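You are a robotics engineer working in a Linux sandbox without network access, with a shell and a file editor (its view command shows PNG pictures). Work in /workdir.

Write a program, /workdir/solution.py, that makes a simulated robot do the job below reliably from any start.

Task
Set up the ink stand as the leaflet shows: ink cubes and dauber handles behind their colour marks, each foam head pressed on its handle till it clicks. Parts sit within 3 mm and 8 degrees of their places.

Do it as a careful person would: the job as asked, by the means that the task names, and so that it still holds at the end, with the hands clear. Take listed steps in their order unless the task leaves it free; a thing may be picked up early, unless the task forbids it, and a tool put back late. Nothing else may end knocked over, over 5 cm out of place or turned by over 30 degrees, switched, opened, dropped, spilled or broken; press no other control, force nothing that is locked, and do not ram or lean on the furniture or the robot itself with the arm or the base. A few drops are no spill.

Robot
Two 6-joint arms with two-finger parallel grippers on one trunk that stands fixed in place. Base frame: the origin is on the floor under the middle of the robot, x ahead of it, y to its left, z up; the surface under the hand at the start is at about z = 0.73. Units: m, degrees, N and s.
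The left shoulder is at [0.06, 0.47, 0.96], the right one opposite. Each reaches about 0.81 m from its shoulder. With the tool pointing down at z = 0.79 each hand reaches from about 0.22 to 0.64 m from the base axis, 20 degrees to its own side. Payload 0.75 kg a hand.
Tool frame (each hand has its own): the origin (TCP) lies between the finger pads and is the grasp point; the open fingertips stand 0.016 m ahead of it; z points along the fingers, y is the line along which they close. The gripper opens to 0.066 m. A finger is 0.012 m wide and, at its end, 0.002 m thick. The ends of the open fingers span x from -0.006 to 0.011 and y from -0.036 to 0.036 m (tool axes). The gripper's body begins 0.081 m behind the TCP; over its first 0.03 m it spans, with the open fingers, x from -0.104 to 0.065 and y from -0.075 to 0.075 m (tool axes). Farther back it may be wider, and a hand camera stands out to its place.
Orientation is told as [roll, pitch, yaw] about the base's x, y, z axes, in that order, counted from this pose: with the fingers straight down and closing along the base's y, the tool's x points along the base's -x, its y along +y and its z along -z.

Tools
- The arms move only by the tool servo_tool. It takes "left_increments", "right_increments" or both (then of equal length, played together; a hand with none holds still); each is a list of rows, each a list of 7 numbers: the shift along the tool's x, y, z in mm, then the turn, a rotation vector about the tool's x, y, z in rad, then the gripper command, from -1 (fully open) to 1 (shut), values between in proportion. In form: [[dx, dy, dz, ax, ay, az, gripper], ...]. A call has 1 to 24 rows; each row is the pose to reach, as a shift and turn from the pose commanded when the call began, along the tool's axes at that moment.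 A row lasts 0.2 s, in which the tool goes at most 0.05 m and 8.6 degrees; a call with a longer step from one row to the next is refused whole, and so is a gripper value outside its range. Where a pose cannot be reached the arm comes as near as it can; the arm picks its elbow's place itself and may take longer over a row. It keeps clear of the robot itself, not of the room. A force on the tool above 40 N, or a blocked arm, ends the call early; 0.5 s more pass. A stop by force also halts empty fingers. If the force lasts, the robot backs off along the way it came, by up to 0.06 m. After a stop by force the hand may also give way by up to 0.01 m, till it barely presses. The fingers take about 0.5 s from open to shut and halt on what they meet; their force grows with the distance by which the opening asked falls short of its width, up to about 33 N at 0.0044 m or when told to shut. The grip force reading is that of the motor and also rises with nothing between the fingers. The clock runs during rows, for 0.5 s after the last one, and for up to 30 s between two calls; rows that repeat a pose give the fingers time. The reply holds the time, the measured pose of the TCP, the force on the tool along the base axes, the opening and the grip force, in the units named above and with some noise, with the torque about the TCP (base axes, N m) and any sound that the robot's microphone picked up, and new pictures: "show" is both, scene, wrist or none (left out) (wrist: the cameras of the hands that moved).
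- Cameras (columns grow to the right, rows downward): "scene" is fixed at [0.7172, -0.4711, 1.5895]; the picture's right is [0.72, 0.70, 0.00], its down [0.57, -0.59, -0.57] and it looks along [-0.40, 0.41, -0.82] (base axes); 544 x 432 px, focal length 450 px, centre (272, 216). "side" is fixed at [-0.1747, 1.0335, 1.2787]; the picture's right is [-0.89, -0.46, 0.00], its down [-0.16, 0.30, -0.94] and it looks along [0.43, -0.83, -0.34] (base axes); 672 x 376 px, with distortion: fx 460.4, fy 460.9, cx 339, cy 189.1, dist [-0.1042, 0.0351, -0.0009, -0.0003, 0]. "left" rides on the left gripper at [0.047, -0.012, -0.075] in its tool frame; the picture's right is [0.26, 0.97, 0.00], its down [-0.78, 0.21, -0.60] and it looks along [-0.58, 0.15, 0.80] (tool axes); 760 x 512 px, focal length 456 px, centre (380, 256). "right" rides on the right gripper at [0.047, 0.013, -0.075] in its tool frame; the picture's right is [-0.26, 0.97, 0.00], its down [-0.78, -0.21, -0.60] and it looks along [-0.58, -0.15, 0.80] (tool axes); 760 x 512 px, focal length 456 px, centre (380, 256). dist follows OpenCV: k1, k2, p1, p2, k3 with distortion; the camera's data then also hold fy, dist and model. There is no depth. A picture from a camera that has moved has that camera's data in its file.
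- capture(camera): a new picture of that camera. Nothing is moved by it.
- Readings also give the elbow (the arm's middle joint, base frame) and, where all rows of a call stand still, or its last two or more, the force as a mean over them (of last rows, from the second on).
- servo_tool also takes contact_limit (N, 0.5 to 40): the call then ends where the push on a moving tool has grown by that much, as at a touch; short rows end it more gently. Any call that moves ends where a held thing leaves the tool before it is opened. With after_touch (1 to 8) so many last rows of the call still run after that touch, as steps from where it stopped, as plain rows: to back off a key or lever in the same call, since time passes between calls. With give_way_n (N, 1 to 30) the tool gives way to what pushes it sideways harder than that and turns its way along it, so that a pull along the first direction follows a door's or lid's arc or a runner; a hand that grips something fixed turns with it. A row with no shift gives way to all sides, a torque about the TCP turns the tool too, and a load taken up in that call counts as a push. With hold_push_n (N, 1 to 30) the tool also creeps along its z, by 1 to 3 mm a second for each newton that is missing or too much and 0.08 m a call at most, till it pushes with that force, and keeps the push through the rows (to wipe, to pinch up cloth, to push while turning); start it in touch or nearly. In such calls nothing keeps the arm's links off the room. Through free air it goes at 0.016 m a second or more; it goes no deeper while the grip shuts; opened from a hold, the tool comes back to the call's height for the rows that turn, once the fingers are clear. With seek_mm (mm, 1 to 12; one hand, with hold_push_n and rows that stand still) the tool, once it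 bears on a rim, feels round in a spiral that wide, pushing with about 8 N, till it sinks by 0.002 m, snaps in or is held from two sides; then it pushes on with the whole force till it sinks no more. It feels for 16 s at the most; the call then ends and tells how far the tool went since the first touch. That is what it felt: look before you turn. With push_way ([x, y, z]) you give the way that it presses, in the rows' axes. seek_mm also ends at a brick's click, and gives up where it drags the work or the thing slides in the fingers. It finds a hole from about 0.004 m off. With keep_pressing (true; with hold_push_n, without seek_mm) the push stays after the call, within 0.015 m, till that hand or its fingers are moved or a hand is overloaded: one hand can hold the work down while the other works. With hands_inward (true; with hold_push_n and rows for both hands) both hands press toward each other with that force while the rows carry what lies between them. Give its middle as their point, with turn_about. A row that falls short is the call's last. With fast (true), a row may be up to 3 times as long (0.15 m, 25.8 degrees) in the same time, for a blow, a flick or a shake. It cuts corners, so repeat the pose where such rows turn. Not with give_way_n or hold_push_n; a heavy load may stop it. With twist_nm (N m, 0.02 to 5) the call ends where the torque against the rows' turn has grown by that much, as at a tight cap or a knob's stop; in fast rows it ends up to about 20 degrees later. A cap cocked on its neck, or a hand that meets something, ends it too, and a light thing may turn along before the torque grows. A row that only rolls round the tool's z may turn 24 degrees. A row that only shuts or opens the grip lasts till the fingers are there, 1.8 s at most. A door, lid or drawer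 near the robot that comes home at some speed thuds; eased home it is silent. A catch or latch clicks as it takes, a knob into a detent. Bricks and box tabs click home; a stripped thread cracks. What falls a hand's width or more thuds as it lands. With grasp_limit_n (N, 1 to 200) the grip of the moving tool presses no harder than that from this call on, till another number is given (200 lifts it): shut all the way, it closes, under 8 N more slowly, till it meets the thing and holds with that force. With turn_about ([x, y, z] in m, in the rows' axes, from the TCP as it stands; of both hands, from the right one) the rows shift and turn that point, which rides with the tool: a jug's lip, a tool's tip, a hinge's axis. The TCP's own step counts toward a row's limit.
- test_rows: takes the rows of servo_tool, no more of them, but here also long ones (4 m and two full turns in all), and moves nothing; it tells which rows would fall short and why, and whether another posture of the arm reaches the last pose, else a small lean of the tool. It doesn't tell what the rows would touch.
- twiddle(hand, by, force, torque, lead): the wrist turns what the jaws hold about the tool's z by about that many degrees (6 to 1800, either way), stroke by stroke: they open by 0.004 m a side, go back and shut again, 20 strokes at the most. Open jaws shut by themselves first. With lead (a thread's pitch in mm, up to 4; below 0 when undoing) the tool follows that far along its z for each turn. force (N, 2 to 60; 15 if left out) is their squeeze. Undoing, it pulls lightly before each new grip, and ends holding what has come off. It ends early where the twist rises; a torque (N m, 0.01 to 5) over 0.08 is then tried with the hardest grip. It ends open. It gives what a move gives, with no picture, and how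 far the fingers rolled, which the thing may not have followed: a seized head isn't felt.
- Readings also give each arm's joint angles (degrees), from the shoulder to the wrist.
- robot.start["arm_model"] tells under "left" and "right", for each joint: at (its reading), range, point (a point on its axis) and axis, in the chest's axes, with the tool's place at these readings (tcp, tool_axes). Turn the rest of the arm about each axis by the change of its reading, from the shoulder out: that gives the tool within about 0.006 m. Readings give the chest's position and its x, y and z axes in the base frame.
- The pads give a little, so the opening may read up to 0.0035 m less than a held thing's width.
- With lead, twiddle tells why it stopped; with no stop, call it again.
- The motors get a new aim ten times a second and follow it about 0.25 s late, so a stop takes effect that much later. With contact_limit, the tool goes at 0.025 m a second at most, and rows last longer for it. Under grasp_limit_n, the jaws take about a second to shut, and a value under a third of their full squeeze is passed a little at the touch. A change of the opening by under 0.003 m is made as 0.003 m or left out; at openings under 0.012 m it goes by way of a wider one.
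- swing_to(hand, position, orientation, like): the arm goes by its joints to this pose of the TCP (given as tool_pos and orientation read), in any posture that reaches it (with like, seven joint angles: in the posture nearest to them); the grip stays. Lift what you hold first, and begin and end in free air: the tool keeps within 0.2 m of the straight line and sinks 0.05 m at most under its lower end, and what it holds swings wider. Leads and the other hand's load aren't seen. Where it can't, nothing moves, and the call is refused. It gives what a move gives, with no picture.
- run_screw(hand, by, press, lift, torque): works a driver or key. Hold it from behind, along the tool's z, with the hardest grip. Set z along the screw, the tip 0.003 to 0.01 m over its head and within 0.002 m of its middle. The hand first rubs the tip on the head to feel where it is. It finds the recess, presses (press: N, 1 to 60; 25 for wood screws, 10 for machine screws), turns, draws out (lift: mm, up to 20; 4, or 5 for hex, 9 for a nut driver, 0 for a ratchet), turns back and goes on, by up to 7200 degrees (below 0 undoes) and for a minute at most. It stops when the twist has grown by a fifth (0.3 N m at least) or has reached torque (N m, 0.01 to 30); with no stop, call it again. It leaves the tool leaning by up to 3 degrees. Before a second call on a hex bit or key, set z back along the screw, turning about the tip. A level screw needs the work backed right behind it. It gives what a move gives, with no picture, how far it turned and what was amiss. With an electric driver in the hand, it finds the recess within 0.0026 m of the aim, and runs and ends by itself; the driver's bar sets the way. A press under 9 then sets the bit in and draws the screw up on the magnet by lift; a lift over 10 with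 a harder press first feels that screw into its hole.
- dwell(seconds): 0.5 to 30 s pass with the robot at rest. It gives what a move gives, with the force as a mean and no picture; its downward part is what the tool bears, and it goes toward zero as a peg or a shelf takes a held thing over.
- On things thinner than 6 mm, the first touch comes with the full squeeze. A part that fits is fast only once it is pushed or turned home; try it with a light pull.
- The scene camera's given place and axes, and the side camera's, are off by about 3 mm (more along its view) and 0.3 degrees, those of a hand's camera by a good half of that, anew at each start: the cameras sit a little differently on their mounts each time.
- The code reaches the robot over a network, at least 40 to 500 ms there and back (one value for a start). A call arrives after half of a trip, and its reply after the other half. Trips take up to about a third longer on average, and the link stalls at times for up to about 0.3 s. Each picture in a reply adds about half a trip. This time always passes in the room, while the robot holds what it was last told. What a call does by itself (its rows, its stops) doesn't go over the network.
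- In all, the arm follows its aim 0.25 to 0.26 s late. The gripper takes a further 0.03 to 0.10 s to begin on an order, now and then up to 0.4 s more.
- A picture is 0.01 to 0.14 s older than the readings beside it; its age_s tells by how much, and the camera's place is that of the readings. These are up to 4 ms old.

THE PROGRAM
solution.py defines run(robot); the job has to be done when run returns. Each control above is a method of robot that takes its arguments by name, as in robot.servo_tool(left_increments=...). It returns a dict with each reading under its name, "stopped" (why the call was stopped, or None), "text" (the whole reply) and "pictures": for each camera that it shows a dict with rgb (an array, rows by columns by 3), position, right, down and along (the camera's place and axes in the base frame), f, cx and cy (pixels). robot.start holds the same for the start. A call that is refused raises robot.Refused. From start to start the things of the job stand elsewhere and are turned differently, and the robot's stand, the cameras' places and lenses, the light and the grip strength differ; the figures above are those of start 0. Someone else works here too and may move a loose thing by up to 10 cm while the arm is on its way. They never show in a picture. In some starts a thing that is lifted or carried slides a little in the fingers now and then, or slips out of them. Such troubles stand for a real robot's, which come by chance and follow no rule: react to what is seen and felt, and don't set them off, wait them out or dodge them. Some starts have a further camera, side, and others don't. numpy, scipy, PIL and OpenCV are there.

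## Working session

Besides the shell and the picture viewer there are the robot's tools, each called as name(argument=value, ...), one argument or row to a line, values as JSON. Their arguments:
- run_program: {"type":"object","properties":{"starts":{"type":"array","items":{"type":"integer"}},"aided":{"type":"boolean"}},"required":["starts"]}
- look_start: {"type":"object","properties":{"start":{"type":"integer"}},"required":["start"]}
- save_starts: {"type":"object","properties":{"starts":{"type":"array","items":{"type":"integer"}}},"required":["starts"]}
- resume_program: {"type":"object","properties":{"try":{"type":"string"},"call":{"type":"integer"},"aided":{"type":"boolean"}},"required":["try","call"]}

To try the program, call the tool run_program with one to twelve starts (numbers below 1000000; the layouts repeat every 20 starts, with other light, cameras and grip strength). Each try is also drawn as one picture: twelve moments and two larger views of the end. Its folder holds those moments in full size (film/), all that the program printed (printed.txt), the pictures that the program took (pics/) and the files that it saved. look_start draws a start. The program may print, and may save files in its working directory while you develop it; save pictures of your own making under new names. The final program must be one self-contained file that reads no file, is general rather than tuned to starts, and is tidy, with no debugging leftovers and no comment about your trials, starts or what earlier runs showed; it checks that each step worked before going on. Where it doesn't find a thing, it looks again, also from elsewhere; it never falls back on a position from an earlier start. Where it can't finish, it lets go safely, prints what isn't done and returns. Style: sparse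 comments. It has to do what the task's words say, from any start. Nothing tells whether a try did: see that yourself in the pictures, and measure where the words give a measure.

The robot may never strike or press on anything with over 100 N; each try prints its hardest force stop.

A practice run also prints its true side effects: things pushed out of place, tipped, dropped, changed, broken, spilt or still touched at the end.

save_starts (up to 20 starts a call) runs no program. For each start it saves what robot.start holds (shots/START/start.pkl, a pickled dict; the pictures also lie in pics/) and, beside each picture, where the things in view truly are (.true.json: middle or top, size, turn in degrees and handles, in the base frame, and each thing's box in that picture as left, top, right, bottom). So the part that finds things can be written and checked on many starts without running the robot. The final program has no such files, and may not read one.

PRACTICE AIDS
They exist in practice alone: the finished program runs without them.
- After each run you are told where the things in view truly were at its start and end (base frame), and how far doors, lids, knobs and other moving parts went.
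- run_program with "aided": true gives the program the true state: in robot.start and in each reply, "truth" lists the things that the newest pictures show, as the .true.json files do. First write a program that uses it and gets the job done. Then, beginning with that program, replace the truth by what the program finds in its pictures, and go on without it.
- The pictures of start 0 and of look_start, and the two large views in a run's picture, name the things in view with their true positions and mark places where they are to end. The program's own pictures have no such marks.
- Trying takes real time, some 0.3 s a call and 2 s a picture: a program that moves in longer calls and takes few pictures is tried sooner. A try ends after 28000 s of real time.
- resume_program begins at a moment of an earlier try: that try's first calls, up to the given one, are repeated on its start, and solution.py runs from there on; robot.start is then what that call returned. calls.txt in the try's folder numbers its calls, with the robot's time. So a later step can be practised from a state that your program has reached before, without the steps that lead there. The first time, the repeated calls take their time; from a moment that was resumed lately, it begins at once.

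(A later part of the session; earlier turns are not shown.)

```bash
cd /workdir && cat src/d_hand.py src/e_plan.py
```

```text
# ---------------------------------------------------------------- one arm

OPEN, REACH = 0.066, 0.603


class Trouble(Exception):
    """A step did not work out."""


class Stopped(Trouble):
    """The robot ended a move early."""


def tool_axes(heading, tilt):
    """Fingers down, leant by tilt toward the heading; the camera is on the other side."""
    return rot(EZ * heading) @ rot(-EY * tilt) @ DOWN


class Hand:
    """Moves the true tool pose in the mat's frame, making up for the joints' sag and friction."""
    SAG = np.array([0, 0.65, -0.5, 0, 1.3, -0.15]) * DEG
    FRICTION = np.array([0.17, 0.8, 0.45, 0.22, 0.25, 0.2]) * DEG
    STIFFNESS = np.array([230, 230, 230, 60, 60, 60])

    def __init__(self, robot, side):
        self.robot, self.side, self.sign = robot, side, 1 if side == 'left' else -1
        self.chain = Chain(robot.start, side)
        self.read(robot.start)
        self.aim, self.sag, self.grip = self.q, self.SAG.copy(), -1.0
        self.cal = Calibration(self.chain, inv(self.chain.fk(self.q)) @ camera_pose(robot.start['pictures'][side]))
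        self.slack = np.eye(4)
        self.view = self.develop(robot.start)

    def __str__(self):
        return f'{self.side} hand'

    def read(self, reply):
        R = Rotation.from_euler('xyz', reply[self.side + '_orientation'], degrees=True).as_matrix() @ DOWN
        q = np.radians(reply[self.side + '_joint angles'])[JOINTS]
        exact = self.chain.ik(pose(reply[self.side + '_tool_pos'], R), q)
        self.q, self.width, self.reply = q if exact is None else exact, reply[self.side + '_width'], reply

    @property
    def tool(self):
        return self.slack @ self.cal.tool(self.q)

    @property
    def shoulder(self):
        return apply(self.cal.foot(), self.chain.shoulder)

    def stretch(self, T):
        return norm(T[:3, 3] - self.chain.hand_length * T[:3, 2] - self.shoulder)

    def joints(self, T, near=None):
        """Joint readings at which the tool is at T, or None if that is out of easy reach."""
        if not 0.17 < self.stretch(T) < REACH:
            return None
        if near is None:
            wrist = T[:3, 3] - self.chain.hand_length * T[:3, 2] - self.shoulder
            swing, heading = np.arctan2(wrist[1], wrist[0]), np.arctan2(-T[0, 1], T[1, 1])
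            near = np.array([-self.sign * swing, 30 * DEG, 80 * DEG, 0, 60 * DEG, self.sign * wrap(heading - swing)])
        q = self.cal.joints(inv(self.slack) @ T, near)
        if q is None or (q < self.chain.limits[:, 0] + 4 * DEG).any() or (q > self.chain.limits[:, 1] - 4 * DEG).any():
            return None
        return q if q[4] > 14 * DEG and abs(q[3]) < 80 * DEG else None

    def play(self, aims, **options):
        """Command these joint angles, one row each."""
        for k in range(0, len(aims), 24):
            back = inv(self.chain.fk(self.aim))
            steps = [back @ self.chain.fk(q) for q in aims[k:k + 24]]
            rows = [[*map(float, np.r_[T[:3, 3] / MM, log(T[:3, :3])]), float(self.grip)] for T in steps]
            self.read(self.robot.servo_tool(**{self.side + '_increments': rows}, **options))
            self.aim = aims[k:k + 24][-1]
            if self.reply['stopped']:
                self.aim = self.q
                raise Stopped(f'the {self} {self.reply["stopped"]}')

    def follow(self, corners, pace=0.035, learn=True):
        """Go through these joint readings in rows of at most the pace (m)."""
        corners = np.array([self.q, *corners])
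        poses = [self.chain.fk(q) for q in corners]
        gaps = [diff(b, a) for a, b in zip(poses, poses[1:])]
        gaps = [max(norm(d[:3]), 0.33 * norm(d[3:]), 0.2 * np.abs(b - a).max(), 1e-6)
                for d, a, b in zip(gaps, corners, corners[1:])]
        way = np.r_[0, np.cumsum(gaps)]
        count = int(np.ceil(way[-1] / pace)) + (way[-1] > 0.012) + (way[-1] > 0.06)
        strides = np.minimum(np.minimum(np.arange(1, count + 1), np.arange(count, 0, -1)), 2)
        marks = way[-1] * np.cumsum(strides) / strides.sum()
        path = np.array([np.interp(marks, way, c) for c in corners.T]).T
        aims, stuck, drive = [], self.q, np.zeros(6)
        for q in path:
            moving = np.abs(q - stuck) > 0.04 * DEG
            drive, stuck = np.where(moving, np.sign(q - stuck), drive), np.where(moving, q, stuck)
            aims.append(q - self.sag + drive * self.FRICTION)
        self.play(self.spaced(aims) + aims[-1:])
        if learn:
            self.sag += 0.5 * np.abs(drive) * np.clip(self.q - path[-1], -0.6 * DEG, 0.6 * DEG)

    def spaced(self, aims):
        out = [self.aim]
        for q in aims:
            d = diff(self.chain.fk(q), self.chain.fk(out[-1]))
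            count = int(max(norm(d[:3]) / 0.046, norm(d[3:]) / (8 * DEG))) + 1
            out += list(np.linspace(out[-1], q, count + 1)[1:])
        return out[1:]

    def line(self, A, B, near):
        d, path = diff(B, A), [near]
        for t in np.linspace(0, 1, int(norm(d[:3]) / 0.02) + 2)[1:]:
            path.append(self.joints(nudged(A, t * d), path[-1]))
            if path[-1] is None:
                return None
        return path[1:]

    def rise(self, T, q, height):
        """Joint readings from T up to the height, drawing in toward the shoulder at the end of the reach."""
        path = [q]
        for step in np.diff(np.linspace(T[2, 3], height, max(int(np.ceil((height - T[2, 3]) / 0.015)), 0) + 1)):
            T = shifted(T, EZ * step)
            while self.stretch(T) > REACH - MM:
                T = shifted(T, MM * unit((self.shoulder - T[:3, 3]) * (1, 1, 0)))
            q = self.joints(T, q)
            if q is None:
                break
            path.append(q)
        return path

    def move(self, T, pace=0.02, learn=True):
        path = self.line(self.tool, T, self.q)
        if path is None:
            raise Trouble(f'the {self} cannot reach')
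        self.follow(path, pace, learn)

    def settle(self, T, tolerance, point=np.zeros(3), tries=5):
        """Go to T till the point (tool frame) is within the tolerance sideways, and twice that in height."""
        for _ in range(tries):
            self.move(T)
            miss = norm((apply(T, point) - apply(self.tool, point)) * (1, 1, 0.5))
            trace('  settle', mm(apply(self.tool, point) - apply(T, point)), deg(diff(self.tool, T)[3:]))  #D
            if miss < tolerance:
                return True
        return False

    def press(self, T, force):
        """Aim beyond T by as much as the soft joints need to push down with this force."""
        q = self.joints(T, self.q)
        if q is None:
            raise Trouble(f'the {self} cannot reach')
        aim = q - self.sag - force * self.chain.jacobian(q)[1][2] / self.STIFFNESS
        self.play(self.spaced([(aim + self.aim) / 2, aim]) + [aim] * 2)

    def set_width(self, width):
        self.grip = 1 - 2 * np.clip(width, 0, OPEN) / OPEN
        self.play([self.aim] * 3)

    def develop(self, reply):
        view = View(reply['pictures'][self.side], None)
        view.q, view.side = self.q, self.side
        view.hidden = finger_mask(view, self.cal.mount(), self.width, 14)
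        self.cal.locate(view, self.q)
        return view

    def look(self):
        self.play([self.aim], show='wrist')
        self.view = self.develop(self.reply)
        self.trust(self.view)
        return self.view

    def trust(self, view):
        self.slack = view.T @ inv(self.cal.tool(self.q) @ self.cal.mount())


# ---------------------------------------------------------------- planning grasps and ways

def lattice(*spans, step):
    return np.array(list(itertools.product(*(np.linspace(a, b, int((b - a) / step + 1.99)) for a, b in spans))))


BODY = MM * np.vstack([lattice((-104, 65), (-75, 75), (-81, -81), step=10),
                       lattice((-104, 65), (-75, 75), (-111, -111), step=25)])
CAMERA = MM * lattice((-21, 21), (-21, 21), (-20, 0), step=11)


def hand_points(hand, width):
    """Points on the hand in its tool frame, with the room that each should have."""
    d = np.arange(0, 97, 4.0)
    x0, x1, y = np.maximum(-6 - 0.36 * d, -30), np.minimum(11 + 0.27 * d, 30), np.minimum(2 + 0.36 * d, 26)
    fingers = MM * np.vstack([np.c_[x0 + s * (x1 - x0), side * (width / MM / 2 + t * y), 16 - d] for side in (-1, 1)
                              for s, t in ((0, 0), (1, 0), (0, 1), (0.33, 1), (0.67, 1), (1, 1))])
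    P = np.vstack([fingers, BODY, apply(hand.cal.nominal_mount, CAMERA)])
    return P, np.clip(-0.06 * P[:, 2], 0, 0.005)


def load_points(shape):
    P = np.vstack([c + lattice(*zip(-h, h), step=0.011) for c, h in zip(shape.centres, shape.halves)])
    return P[shape.distance(P) < 0.002]


def clearance(P, things, most=0.025):
    d, low, high = np.full(P.shape[:-1], most), P.reshape(-1, 3).min(0) - most, P.reshape(-1, 3).max(0) + most
    for thing in things:
        corners = thing.corners
        if (corners.max(0) > low).all() and (corners.min(0) < high).all():
            d = np.minimum(d, thing.distance(P, most))
    return d


def twins(shape, T):
    """Poses of the shape that look like T."""
    return [T @ flat_pose(0, 0, 0, a) for a in np.arange(0, 2 * np.pi - 1e-6, shape.period or 20 * DEG)]


def nearest_twin(shape, T, to):
    turn = yaw_of(inv(T) @ to)
    return T @ flat_pose(0, 0, 0, turn - (wrap(turn, shape.period) if shape.period else 0))


@dataclass
class Hold:
    """How a shape is taken and put in (mm)."""
    point: tuple  # where the pads go
    depth: float  # how far the fingertips reach past that point
    width: float
    gaps: tuple  # opening beyond the width, when taking and when letting go
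    entry: float  # how deep it goes into its place
    shifts: tuple = (0,)
    headings: tuple = (0,)


HOLDS = {
    BASE: Hold((0, POCKET_Y, 22.5), 3, 12.4, (16, 14), 0, headings=(90, 270)),
    RAIL: Hold((0, 0, 7), 4.5, 32, (24, 16), PIN_TOP - POST, shifts=(0, -25, 25, -50, 50, -75, 75, -100, 100)),
    HANDLE: Hold((0, 0, 64), 9, 24, (24, 12), POST + RAIL_HEIGHT - FLOOR),
    HEAD: Hold((0, 0, 7), 4.5, 26.8, (24, 10), PEG_TOP - COLLAR),
    CUBE: Hold((0, 0, 17), 6, 32, (22, 8), DECK - FLOOR)}
TILTS = (0, 8, -8, 15, -15, 21, -22, 26, -30, 30, 34)
APPROACH = 0.04


@dataclass
class Plan:
    hand: Hand
    grasp: np.ndarray  # the tool in the thing's frame
    start: np.ndarray  # the thing where it is taken
    end: np.ndarray  # and where it is put
    cost: float


def grasps(shape):
    """Tool poses in the shape's frame, each with its cost."""
    hold, found = HOLDS[shape], []
    for tilt, shift, heading in itertools.product(TILTS, hold.shifts, hold.headings):
        grasp = pose(MM * np.add(hold.point, (shift, 0, 0)), tool_axes(heading * DEG, tilt * DEG))
        grasp = grasp @ pose(MM * np.array([-2.5, 0, hold.depth - 16]))
        if hold.depth < 7:
            grasp = shifted(grasp, EZ * MM * (8.5 * abs(np.sin(tilt * DEG)) - hold.depth * (1 - np.cos(tilt * DEG))))
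        found.append(((tilt / 20) ** 2 + (shift / 65) ** 2, grasp))
    return sorted(found, key=lambda g: g[0])


def pose_cost(hand, scene, thing, poses, width):
    """Cost of passing these tool poses around the thing; infinite if out of reach or too tight."""
    stretch = max(hand.stretch(T) for T in poses)
    q = hand.joints(poses[0]) if stretch < REACH - 0.005 else None
    if q is None or abs(q[5]) > 160 * DEG or any(hand.joints(T, q) is None for T in poses[1:]):
        return np.inf
    P, margin = hand_points(hand, width)
    W, body = np.array([apply(T, P) for T in poses]), P[:, 2] < -0.045
    room = min((scene.clearance(W, [thing]) - margin).min(), (clearance(W[0, body], [thing]) - margin[body]).min(),
               W[0, body, 2].min() - 0.005)
    if room < 0.001:
        return np.inf
    return (max(0.012 - room, 0) / 0.007) ** 2 + (max(stretch - REACH + 0.025, 0) / 0.025) ** 2 + (q[5] / 3) ** 2


def plan_move(hands, scene, thing, goal, start=None, limit=np.inf):
    """The cheapest way for one hand to take the thing and put it at the goal."""
    hold, best = HOLDS[thing.shape], None
    start = thing.T if start is None else start
    wide, narrow = ((hold.width + gap) * MM for gap in hold.gaps)
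    for cost, grasp in grasps(thing.shape):
        for hand in hands:
            if cost >= limit:
                return best
            there = Thing(thing.shape, goal)
            puts = [(pose_cost(hand, scene.without(thing), there, [T @ grasp, shifted(T @ grasp, EZ * (hold.entry * MM + 0.02))], narrow), T)
                    for T in twins(thing.shape, goal)]
            puts = [p for p in puts if cost + p[0] < limit]
            for T in twins(thing.shape, start) if puts else []:
                tool = T @ grasp
                take = pose_cost(hand, scene.without(thing), Thing(thing.shape, T),
                                 [tool, tool @ pose(-EZ * APPROACH), shifted(tool, EZ * 0.06)], wide)
                for put, end in puts:
                    turn = abs(yaw_of(inv(T) @ end))
                    total = cost + take + put + (turn / (1.0 if thing.shape.period else 2.5)) ** 2
                    if total < limit:
                        limit, best = total, Plan(hand, grasp, T, end, total)
    return best


def plan_way(hand, scene, goal, load=None):
    """Joint readings that lead up, across and down to the goal, as low as is safe."""
    P, margin = hand_points(hand, hand.width)
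    if load is not None:
        L = apply(inv(hand.tool) @ load.T, load_points(load.shape))
        P, margin = np.vstack([P, L]), np.r_[margin, np.zeros(len(L))]
    here, last, best = hand.tool, hand.joints(goal), (0.003, None)
    if last is None:
        raise Trouble(f'the {hand} cannot reach')
    for height in min(here[2, 3], goal[2, 3]) + np.arange(0, 0.2, 0.01):
        up, down = hand.rise(here, hand.q, height), hand.rise(goal, last, height)
        count = int(np.abs(up[-1] - down[-1]).max() / (2 * DEG)) + 2
        across = np.linspace(up[-1], down[-1], count)
        poses = [hand.slack @ hand.cal.tool(q) for q in across]
        W = np.array([apply(T, P) for T in poses])
        way = np.r_[0, np.cumsum(norm(np.diff(W, axis=0), axis=-1).max(1))]
        wanted = np.clip(0.004 + 0.2 * np.minimum(way, way[-1] - way + 0.02), 0, 0.012)
        room = np.minimum(scene.clearance(W, [load]), W[..., 2]) - margin
        room = (room.min(1) - wanted).min() + 0.012
        if room > best[0]:
            best = room, [*up[1:], *across[1:-1], *down[::-1]]
        if room >= 0.012:
            break
    if best[1] is None:
        raise Trouble(f'the {hand} finds no free way')
    trace('  way', hand, 'height', mm(height), 'room', mm(best[0]))  #D
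    return best[1]
```

```bash
cd /workdir && cat src/f_scene.py src/g_job.py dev/overlay.py
```

```text
# ---------------------------------------------------------------- what is where

class Scene:
    def __init__(self):
        self.things, self.bounds = [], None

    def get(self, shape, colour=None):
        return next((t for t in self.things if t.shape is shape and t.colour == colour), None)

    @property
    def base(self):
        return self.get(BASE)

    def without(self, thing):
        other = copy.copy(self)
        other.things = [t for t in self.things if t is not thing]
        return other

    def place_of(self, thing):
        if thing.shape is RAIL:
            return self.base.T @ pose(MM * np.array([0, RAIL_Y, POST]))
        y, z = {HANDLE: (RAIL_Y, FLOOR), HEAD: (RAIL_Y, FLOOR + COLLAR), CUBE: (POCKET_Y, FLOOR)}[thing.shape]
        return self.base.T @ pose(MM * np.array([SLOTS[thing.colour], y, z]))

    def move_base(self, T):
        change = T @ inv(self.base.T)
        for thing in self.things:
            if thing.seated or thing.shape is BASE:
                thing.T = change @ thing.T

    def clearance(self, P, spared=()):
        """Distance to the things, to the robot's stand, and to the leaflet and whatever stands beside the mat."""
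        d = clearance(P, [t for t in self.things if t not in spared])
        x, y, z = np.moveaxis(P, -1, 0)
        d = np.minimum(d, np.maximum(x - 0.19, z - 0.1))
        if self.bounds is not None:
            (_, right), (far, left) = self.bounds
            d = np.minimum(d, 0.87 * (far + 0.045 + 0.55 * z - x))
            d = np.minimum(d, np.maximum(np.minimum(y - right, left - y) + 0.075, z - 0.085))
        return d

    def name_colours(self, shape):
        """Share out the colours that are still open among the loose parts of this shape."""
        parts = [t for t in self.things if t.shape is shape and not t.seated]
        colours = sorted(set(range(6)) - {t.colour for t in self.things if t.shape is shape and t.seated})
        spread = np.array([11, 10, 11, 22, 22, 20])[colours] * DEG
        misfit = np.array([np.full(len(colours), 3.0) if p.paint is None else
                           np.minimum((wrap(np.angle(p.paint) - HUES[colours]) / spread) ** 2, 20) for p in parts])
        for part in parts:
            part.colour = None
        if parts and colours:
            pairs = list(zip(*linear_sum_assignment(misfit + [[6 * (1 - p.score)] for p in parts])))
            for i, k in pairs:
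                if misfit[i, k] < 2.5:
                    parts[i].colour = colours[k]
            if all(self.get(shape, k) for k in colours):
                self.things = [t for t in self.things if t not in parts or t.colour is not None]

    def add(self, parts):
        self.things += parts
        for shape in (HANDLE, HEAD, CUBE):
            self.name_colours(shape)

    def missing(self):
        wanted = [(BASE, None), (RAIL, None)] + list(itertools.product((HANDLE, HEAD, CUBE), range(6)))
        return [key for key in wanted if self.get(*key) is None]

    def sight_base(self, view):
        """Follow the base, and correct the camera's height and lean by it; False if it is not where it was."""
        seen, others = copy.copy(self.base), self.without(self.base).things
        if len(visible_edges(seen, view, others)[0]) < 70:
            return True
        loose = stiffness(0.004, 0.0005, 0.15 * DEG, 1.5 * DEG)
        quality, _ = fit(seen, [view], others, loose, (8, 6, 4, 3, 2, 2))
        if quality < 0.5:
            other = copy.copy(self.base)
            search(other, [view], others, square(0.009, 0.001), np.arange(-3, 3.1, 0.5) * DEG, 2.5)
            quality, seen = max((quality, seen), (fit(other, [view], others, loose)[0], other), key=lambda f: f[0])
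        trace('  base', round(quality, 2), mm(diff(seen.T, self.base.T)[:3]), deg(diff(seen.T, self.base.T)[3:]), view.locked)  #D
        if quality < 0.4:
            return False
        level = flat_pose(*seen.T[:2, 3], 0, yaw_of(seen.T))
        view.T = level @ inv(seen.T) @ view.T
        self.move_base(level)
        return True

    def check_loose(self, view, spared):
        """Refit the loose things in sight; gives those that are gone."""
        gone = []
        for thing in self.things:
            if thing.seated or thing.shape is BASE or thing in spared or not facing([view], thing.middle, -150):
                continue
            others = self.without(thing).things
            count = len(visible_edges(thing, view, others)[0])
            share = count / len(visible_edges(thing, view, [], unhidden)[0])
            if count < 40 or share < (0.25 if thing.shape is RAIL else 0.6) or unit(view.eye - thing.middle)[2] < 0.5:
                continue
            seen = copy.copy(thing)
            quality, _ = fit(seen, [view], others, stiffness(0.002, 1e-6, 1e-5, 0.05), (6, 4, 3, 2))
            trace('  loose', thing, round(quality, 2), mm(diff(seen.T, thing.T)[:2]))  #D
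            if quality < 0.33:
                gone.append(thing)
        return gone


# ---------------------------------------------------------------- the job

class Job:
    def __init__(self, robot):
        self.hands = [Hand(robot, side) for side in ('left', 'right')]
        self.scene, self.active, self.load = Scene(), None, None

    # ---- moving and looking

    def park(self, hand):
        goal = pose((0.3, hand.sign * 0.44, 0.27), tool_axes(-hand.sign * 10 * DEG, 0))
        hand.follow(plan_way(hand, self.scene, goal))

    def use(self, hand):
        for other in self.hands:
            if other is not hand and self.active in (None, other):
                self.park(other)
        self.active = hand

    def travel(self, hand, goal):
        self.use(hand)
        hand.follow(plan_way(hand, self.scene, goal, self.load), 0.025 if self.load else 0.04)
        self.carry(hand)

    def carry(self, hand):
        if self.load:
            self.load.T = hand.tool @ self.held

    def look(self, hand):
        view = hand.look()
        self.carry(hand)
        if self.scene.base is not None:
            self.scene.sight_base(view)
            hand.trust(view)
            self.carry(hand)
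        return view

    def explore(self, hands, cells):
        """Pictures that between them cover the cells, again and again from other sides."""
        def covered(hand, T):
            view = hand.view.at(T)
            return view.sees(view.project(cells), 25) * np.clip(4 * (unit(view.eye - cells)[:, 2] - 0.6), 0, 1)

        options = [(hand, pose((x, hand.sign * y, 0.21), tool_axes(hand.sign * heading * DEG, tilt * DEG)))
                   for hand in hands for x in np.arange(0.28, 0.53, 0.06) for y in np.arange(0, 0.45, 0.06)
                   for heading in (-75, -40, -5, 30) for tilt in (-18, 3)]
        options = [(hand, T) for hand, T in options if hand.stretch(T) < REACH - 0.012]
        cover, need = np.array([covered(hand, T @ hand.cal.mount()) for hand, T in options]), np.ones(len(cells))
        while cover.any():
            k = np.argmax(cover @ need * [1.3 if hand is self.active else 1 for hand, _ in options])
            (hand, T), cover[k] = options[k], 0
            if hand.joints(T) is not None:
                self.travel(hand, T)
                view = self.look(hand)
                need *= 1 - 0.7 * covered(hand, view.T)
                yield view

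    def survey(self):
        """Calibrate both arms on the mat, give them one frame by way of the base, and find everything."""
        views, bases = [], []
        for hand in self.hands:
            cells = lattice((0.26, 0.64), sorted((-0.05 - hand.sign * 0.06, -0.05 + hand.sign * 0.4)), (0.02, 0.02), step=0.02)
            own, base = [hand.view], None
            for count, view in zip(range(1, 15), self.explore([hand], cells)):
                own.append(view)
                if count >= 6 and hand.cal.count >= 4:
                    for view in own:
                        hand.cal.locate(view, view.q, learn=False)
                    base = find_base([view for view in own if view.locked])
                    if base is not None:
                        break
            if base is None:
                raise Trouble('the base was not found')
            bases.append(base)
            shift = np.round((bases[0].T - base.T)[:3, 3] / GRID) * GRID
            hand.cal.x[6:9] += shift
            hand.slack = np.eye(4)
            views += [view.at(shifted(view.T, shift)) for view in own if view.locked]
        fit(bases[0], views, [])
        self.scene.things.append(bases[0])
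        x, y = bases[0].T[:2, 3]
        self.area = (max(x - 0.27, 0.2), x + 0.17), (y - 0.5, y + 0.5)
        self.hunt(self.area, views)
        corners = np.vstack([thing.corners[:, :2] for thing in self.scene.things])
        self.scene.bounds = corners.min(0), corners.max(0)
        trace('survey', [(str(t), mm(t.T[:2, 3])) for t in self.scene.things])  #D

    def hunt(self, area, views):
        """Look for whatever is missing in the area."""
        scene = self.scene
        more = self.explore(self.hands, lattice(*area, (0.02, 0.02), step=0.02))
        for _ in range(14):
            if scene.get(RAIL) is None:
                scene.things += filter(None, [find_rail(views, scene.things)])
            scene.things = [t for t in scene.things if t.colour is not None or t.shape in (BASE, RAIL)]
            scene.add(find_parts(views, scene.things, UPRIGHT, area, 8 + len(scene.missing())))
            if not scene.missing():
                return
            trace('missing', [(s.name, c) for s, c in scene.missing()])  #D
            views = views + [next(more)]

    # ---- handling

    def pick(self, thing, plan):
        hand, hold = plan.hand, HOLDS[thing.shape]
        self.use(hand)
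        hand.set_width((hold.width + hold.gaps[0]) * MM)
        back = pose(-EZ * APPROACH)
        self.travel(hand, plan.start @ plan.grasp @ back)
        hand.settle(plan.start @ plan.grasp @ back, 0.004, tries=2)
        view = self.look(hand)
        self.scene.check_loose(view, [thing])
        others, thing.T = self.scene.without(thing).things, plan.start
        quality, count = fit(thing, [view], others, stiffness(0.003, 1e-6, 1e-5, 0.1 if thing.shape.period else 1e-5), (12, 8, 5, 3, 2, 2))
        trace('target', thing, round(quality, 2), count, mm(diff(thing.T, plan.start)[:3]), view.locked)  #D
        show(view, self.scene.things)  #D
        if quality < 0.45:
            raise Trouble(f'the {thing} is not where it was')
        tool = thing.T @ plan.grasp
        hand.settle(tool @ pose(-EZ * 0.016), 0.0025, tries=3)
        hand.settle(shifted(tool, EZ * 0.003), 0.0015, tries=3)
        hand.settle(tool, 0.0012, tries=3)
        hand.set_width(0)
        trace('shut', hand.width, hand.reply[hand.side + '_grip_force'])  #D
        if abs(hand.width - hold.width * MM + 0.001) > 0.004:
            raise Trouble(f'the {thing} is not in the fingers')
        self.load, self.held = thing, inv(hand.tool) @ thing.T
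        view = self.look(hand); self.sight_load(hand, view); show(view, self.scene.things)  #D

    def sight_load(self, hand, view):
        thing, tool = self.load, hand.tool
        before = thing.T
        axes = np.column_stack([np.cross(tool[:3, 1], thing.T[:3, 2]), tool[:3, 1], thing.T[:3, 2]])
        loose = stiffness(0.002, 0.0015, (0.7 * DEG, 2 * DEG), 1.5 * DEG if thing.shape.period else 1e-5, axes)
        quality, count = fit(thing, [view], [], loose, (14, 10, 7, 5, 3, 2, 2))
        self.held = inv(tool) @ thing.T
        trace('load', thing, round(quality, 2), count, mm(diff(thing.T, before)[:3] @ axes), deg(diff(thing.T, before)[3:] @ axes), mm(apply(self.held, MM * np.array(HOLDS[thing.shape].point))))  #D
        return quality

    def sight_place(self, thing, view):
        """Where the thing has to go, by the part that takes it."""
        scene, goal = self.scene, self.scene.place_of(thing)
        taker = {HANDLE: scene.get(RAIL), HEAD: scene.get(HANDLE, thing.colour)}.get(thing.shape)
        if taker is None:
            return goal
        home = nearest_twin(taker.shape, scene.place_of(taker), taker.T)
        taker.T = home
        loose = stiffness(0.0005, 1e-6, 1e-5, 0.2 * DEG if taker.shape is RAIL else 1e-5)
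        quality, count = fit(taker, [view], scene.without(taker).things, loose, (7, 5, 3, 2, 2))
        trace('taker', taker, round(quality, 2), count, mm(diff(taker.T, home)[:3]), deg(diff(taker.T, home)[5]))  #D
        return taker.T @ inv(home) @ goal

    def place(self, thing, plan):
        hand, hold = plan.hand, HOLDS[thing.shape]
        rim = hold.entry * MM
        goal = plan.end

        def above(height):
            return shifted(goal, EZ * height) @ inv(self.held)

        self.travel(hand, above(rim + 0.014))
        for attempt in range(4):
            hand.settle(above(rim + 0.009), 0.002, self.held[:3, 3], 3)
            view = self.look(hand)
            self.sight_load(hand, view)
            goal = nearest_twin(thing.shape, self.sight_place(thing, view), thing.T)
            show(view, self.scene.things)  #D
            hand.settle(above(rim + 0.005), 0.0012, self.held[:3, 3], 4)
            hand.settle(above(rim + 0.002), 0.0007, self.held[:3, 3], 4)
            sag = hand.sag.copy()
            for depth in [d for d in (0.001, 0.004, 0.008, 0.017, 0.026) if d < rim - 0.001] + [rim]:
                hand.move(above(rim - depth))
                self.carry(hand)
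                lag = thing.T[2, 3] - goal[2, 3] - rim + depth
                trace('  lower', mm(depth), mm(thing.T[:3, 3] - goal[:3, 3]), np.round(hand.reply[hand.side + '_ft_force']))  #D
                if lag > 0.004:
                    break
            if thing.shape is HEAD:
                hand.sag = sag
                for force in (6, 12, 18, 24, 30):
                    hand.press(hand.tool, force)
                    self.carry(hand)
                    trace('  press', force, mm(thing.T[:3, 3] - goal[:3, 3]), np.round(hand.reply[hand.side + '_ft_force']), hand.reply['text'][-150:].replace('\n', ' | '))  #D
                    if 'click' in hand.reply['text']:
                        break
                hand.press(hand.tool, 0)
            view = self.look(hand); self.sight_load(hand, view); show(view, self.scene.things)  #D
            if thing.T[2, 3] - goal[2, 3] < 0.003:
                break
            hand.sag = sag
        hand.set_width((hold.width + hold.gaps[1]) * MM)
        self.load, thing.seated, thing.T = None, True, goal
        hand.move(shifted(hand.tool, EZ * (thing.corners[:, 2].max() + 0.028 - hand.tool[2, 3])))
        view = self.look(hand); show(view, self.scene.things)  #D

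    def install(self, shape, colour):
        thing = self.scene.get(shape, colour)
        plan = plan_move(self.hands, self.scene, thing, self.scene.place_of(thing))
        trace('PLAN', thing, plan.hand, round(plan.cost, 2), 'tilt', deg(np.arccos(-plan.grasp[2, 2])), mm(plan.grasp[:3, 3]))  #D
        self.pick(thing, plan)
        self.place(thing, plan)

    def work(self):
        if self.scene.base is None:
            self.survey()
        for shape, colour in [(RAIL, None)] + list(itertools.product((HANDLE, HEAD, CUBE), range(6))):
            if not self.scene.get(shape, colour).seated:
                checkpoint(self)  #D
                self.install(shape, colour)
        self.park(self.active)


def run(robot):
    job = Job(robot)
    job = resumed(job, robot)  #D
    job.work()


# ---- development overlay
import pickle, os, time
np.set_printoptions(precision=2, suppress=True, linewidth=220, legacy='1.25')
CALLS = [0]; SHOWN = [0]; T0 = time.time(); PLAYS = []
def mm(x): return np.round(np.asarray(x) * 1e3, 1)
def deg(x): return np.round(np.asarray(x) / DEG, 1)
def trace(*a):
    with open('trace.txt', 'a') as f: print(f'{CALLS[0]:4d} {time.time() - T0:4.0f}', *a, file=f)
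def show(view, things):
    im = view.rgb[:, :, ::-1].copy()
    cs, _ = cv2.findContours(view.hidden.astype('u1'), cv2.RETR_LIST, cv2.CHAIN_APPROX_NONE)
    cv2.drawContours(im, cs, -1, (255, 0, 255), 1)
    for t in things:
        P, D = visible_edges(t, view, things)
        for u in view.project(apply(t.T, P)):
            cv2.circle(im, tuple((u * 16).astype(int)), 18, (255, 255, 0) if t.shape is not BASE else (255, 0, 0), -1, cv2.LINE_AA, 4)
    cv2.putText(im, str(CALLS[0]), (5, 500), 0, 0.8, (0, 255, 0), 2)
    cv2.imwrite(f'o{CALLS[0]:04d}.jpg', im, [cv2.IMWRITE_JPEG_QUALITY, 88])
    pickle.dump(dict(T=view.T, f=view.f, centre=view.centre, hidden=np.packbits(view.hidden), png=cv2.imencode('.png', view.rgb)[1],
                     things=[(t.shape.name, t.T, t.colour, t.seated) for t in things], q=getattr(view, 'q', None), side=getattr(view, 'side', None)), open(f'o{CALLS[0]:04d}.pkl', 'wb'))
SHAPES = {s.name: s for s in (BASE, RAIL, HANDLE, HEAD, CUBE)}
class _P(pickle.Pickler):
    def persistent_id(self, o):
        if isinstance(o, Shape): return 'shape:' + o.name
        if isinstance(o, _Spy): return 'robot:'
        if isinstance(o, type) and globals().get(o.__name__) is o and o.__module__ == __name__: return 'class:' + o.__name__
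def checkpoint(job):
    with open(f'state{CALLS[0]}.pkl', 'wb') as f: _P(f).dump(job)
    trace('checkpoint', CALLS[0])
def resumed(job, robot):
    path = '/workdir/dev/RESUME'
    if not os.path.exists(path): return job
    name = open(path).read().strip()
    class U(pickle.Unpickler):
        def persistent_load(self, k):
            kind, n = k.split(':')
            return SHAPES[n] if kind == 'shape' else robot if kind == 'robot' else globals()[n]
    CALLS[0] = int(name.split('state')[-1][:-4])
    return U(open('/workdir/' + name, 'rb')).load()
class _Spy:
    def __init__(self, robot): self._r = robot
    def __getattr__(self, k):
        v = getattr(self._r, k)
        if k in ('start', 'Refused'): return v
        def call(*a, **kw):
            CALLS[0] += 1
            r = v(*a, **kw)
            if r.get('stopped'): trace('STOP', r['stopped'])
            heard = [l for l in r['text'].split('\n') if 'sound' in l or 'heard' in l]
            if heard: trace('SOUND', heard)
            return r
        return call
_follow = Hand.follow
def _f(self, corners, *a, **k):
    q0, sag = self.q, self.sag.copy()
    _follow(self, corners, *a, **k)
    with open('moves.pkl', 'ab') as f: pickle.dump((CALLS[0], self.side, q0, np.array(corners), self.aim, self.q, sag, self.reply[self.side + '_ft_force']), f)
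Hand.follow = _f
if os.path.exists('/workdir/dev/RESUME'):
    _init = Hand.__init__
    Hand.__init__ = lambda self, robot, side: None
_run = run
def run(robot):
    _run(_Spy(robot))
```

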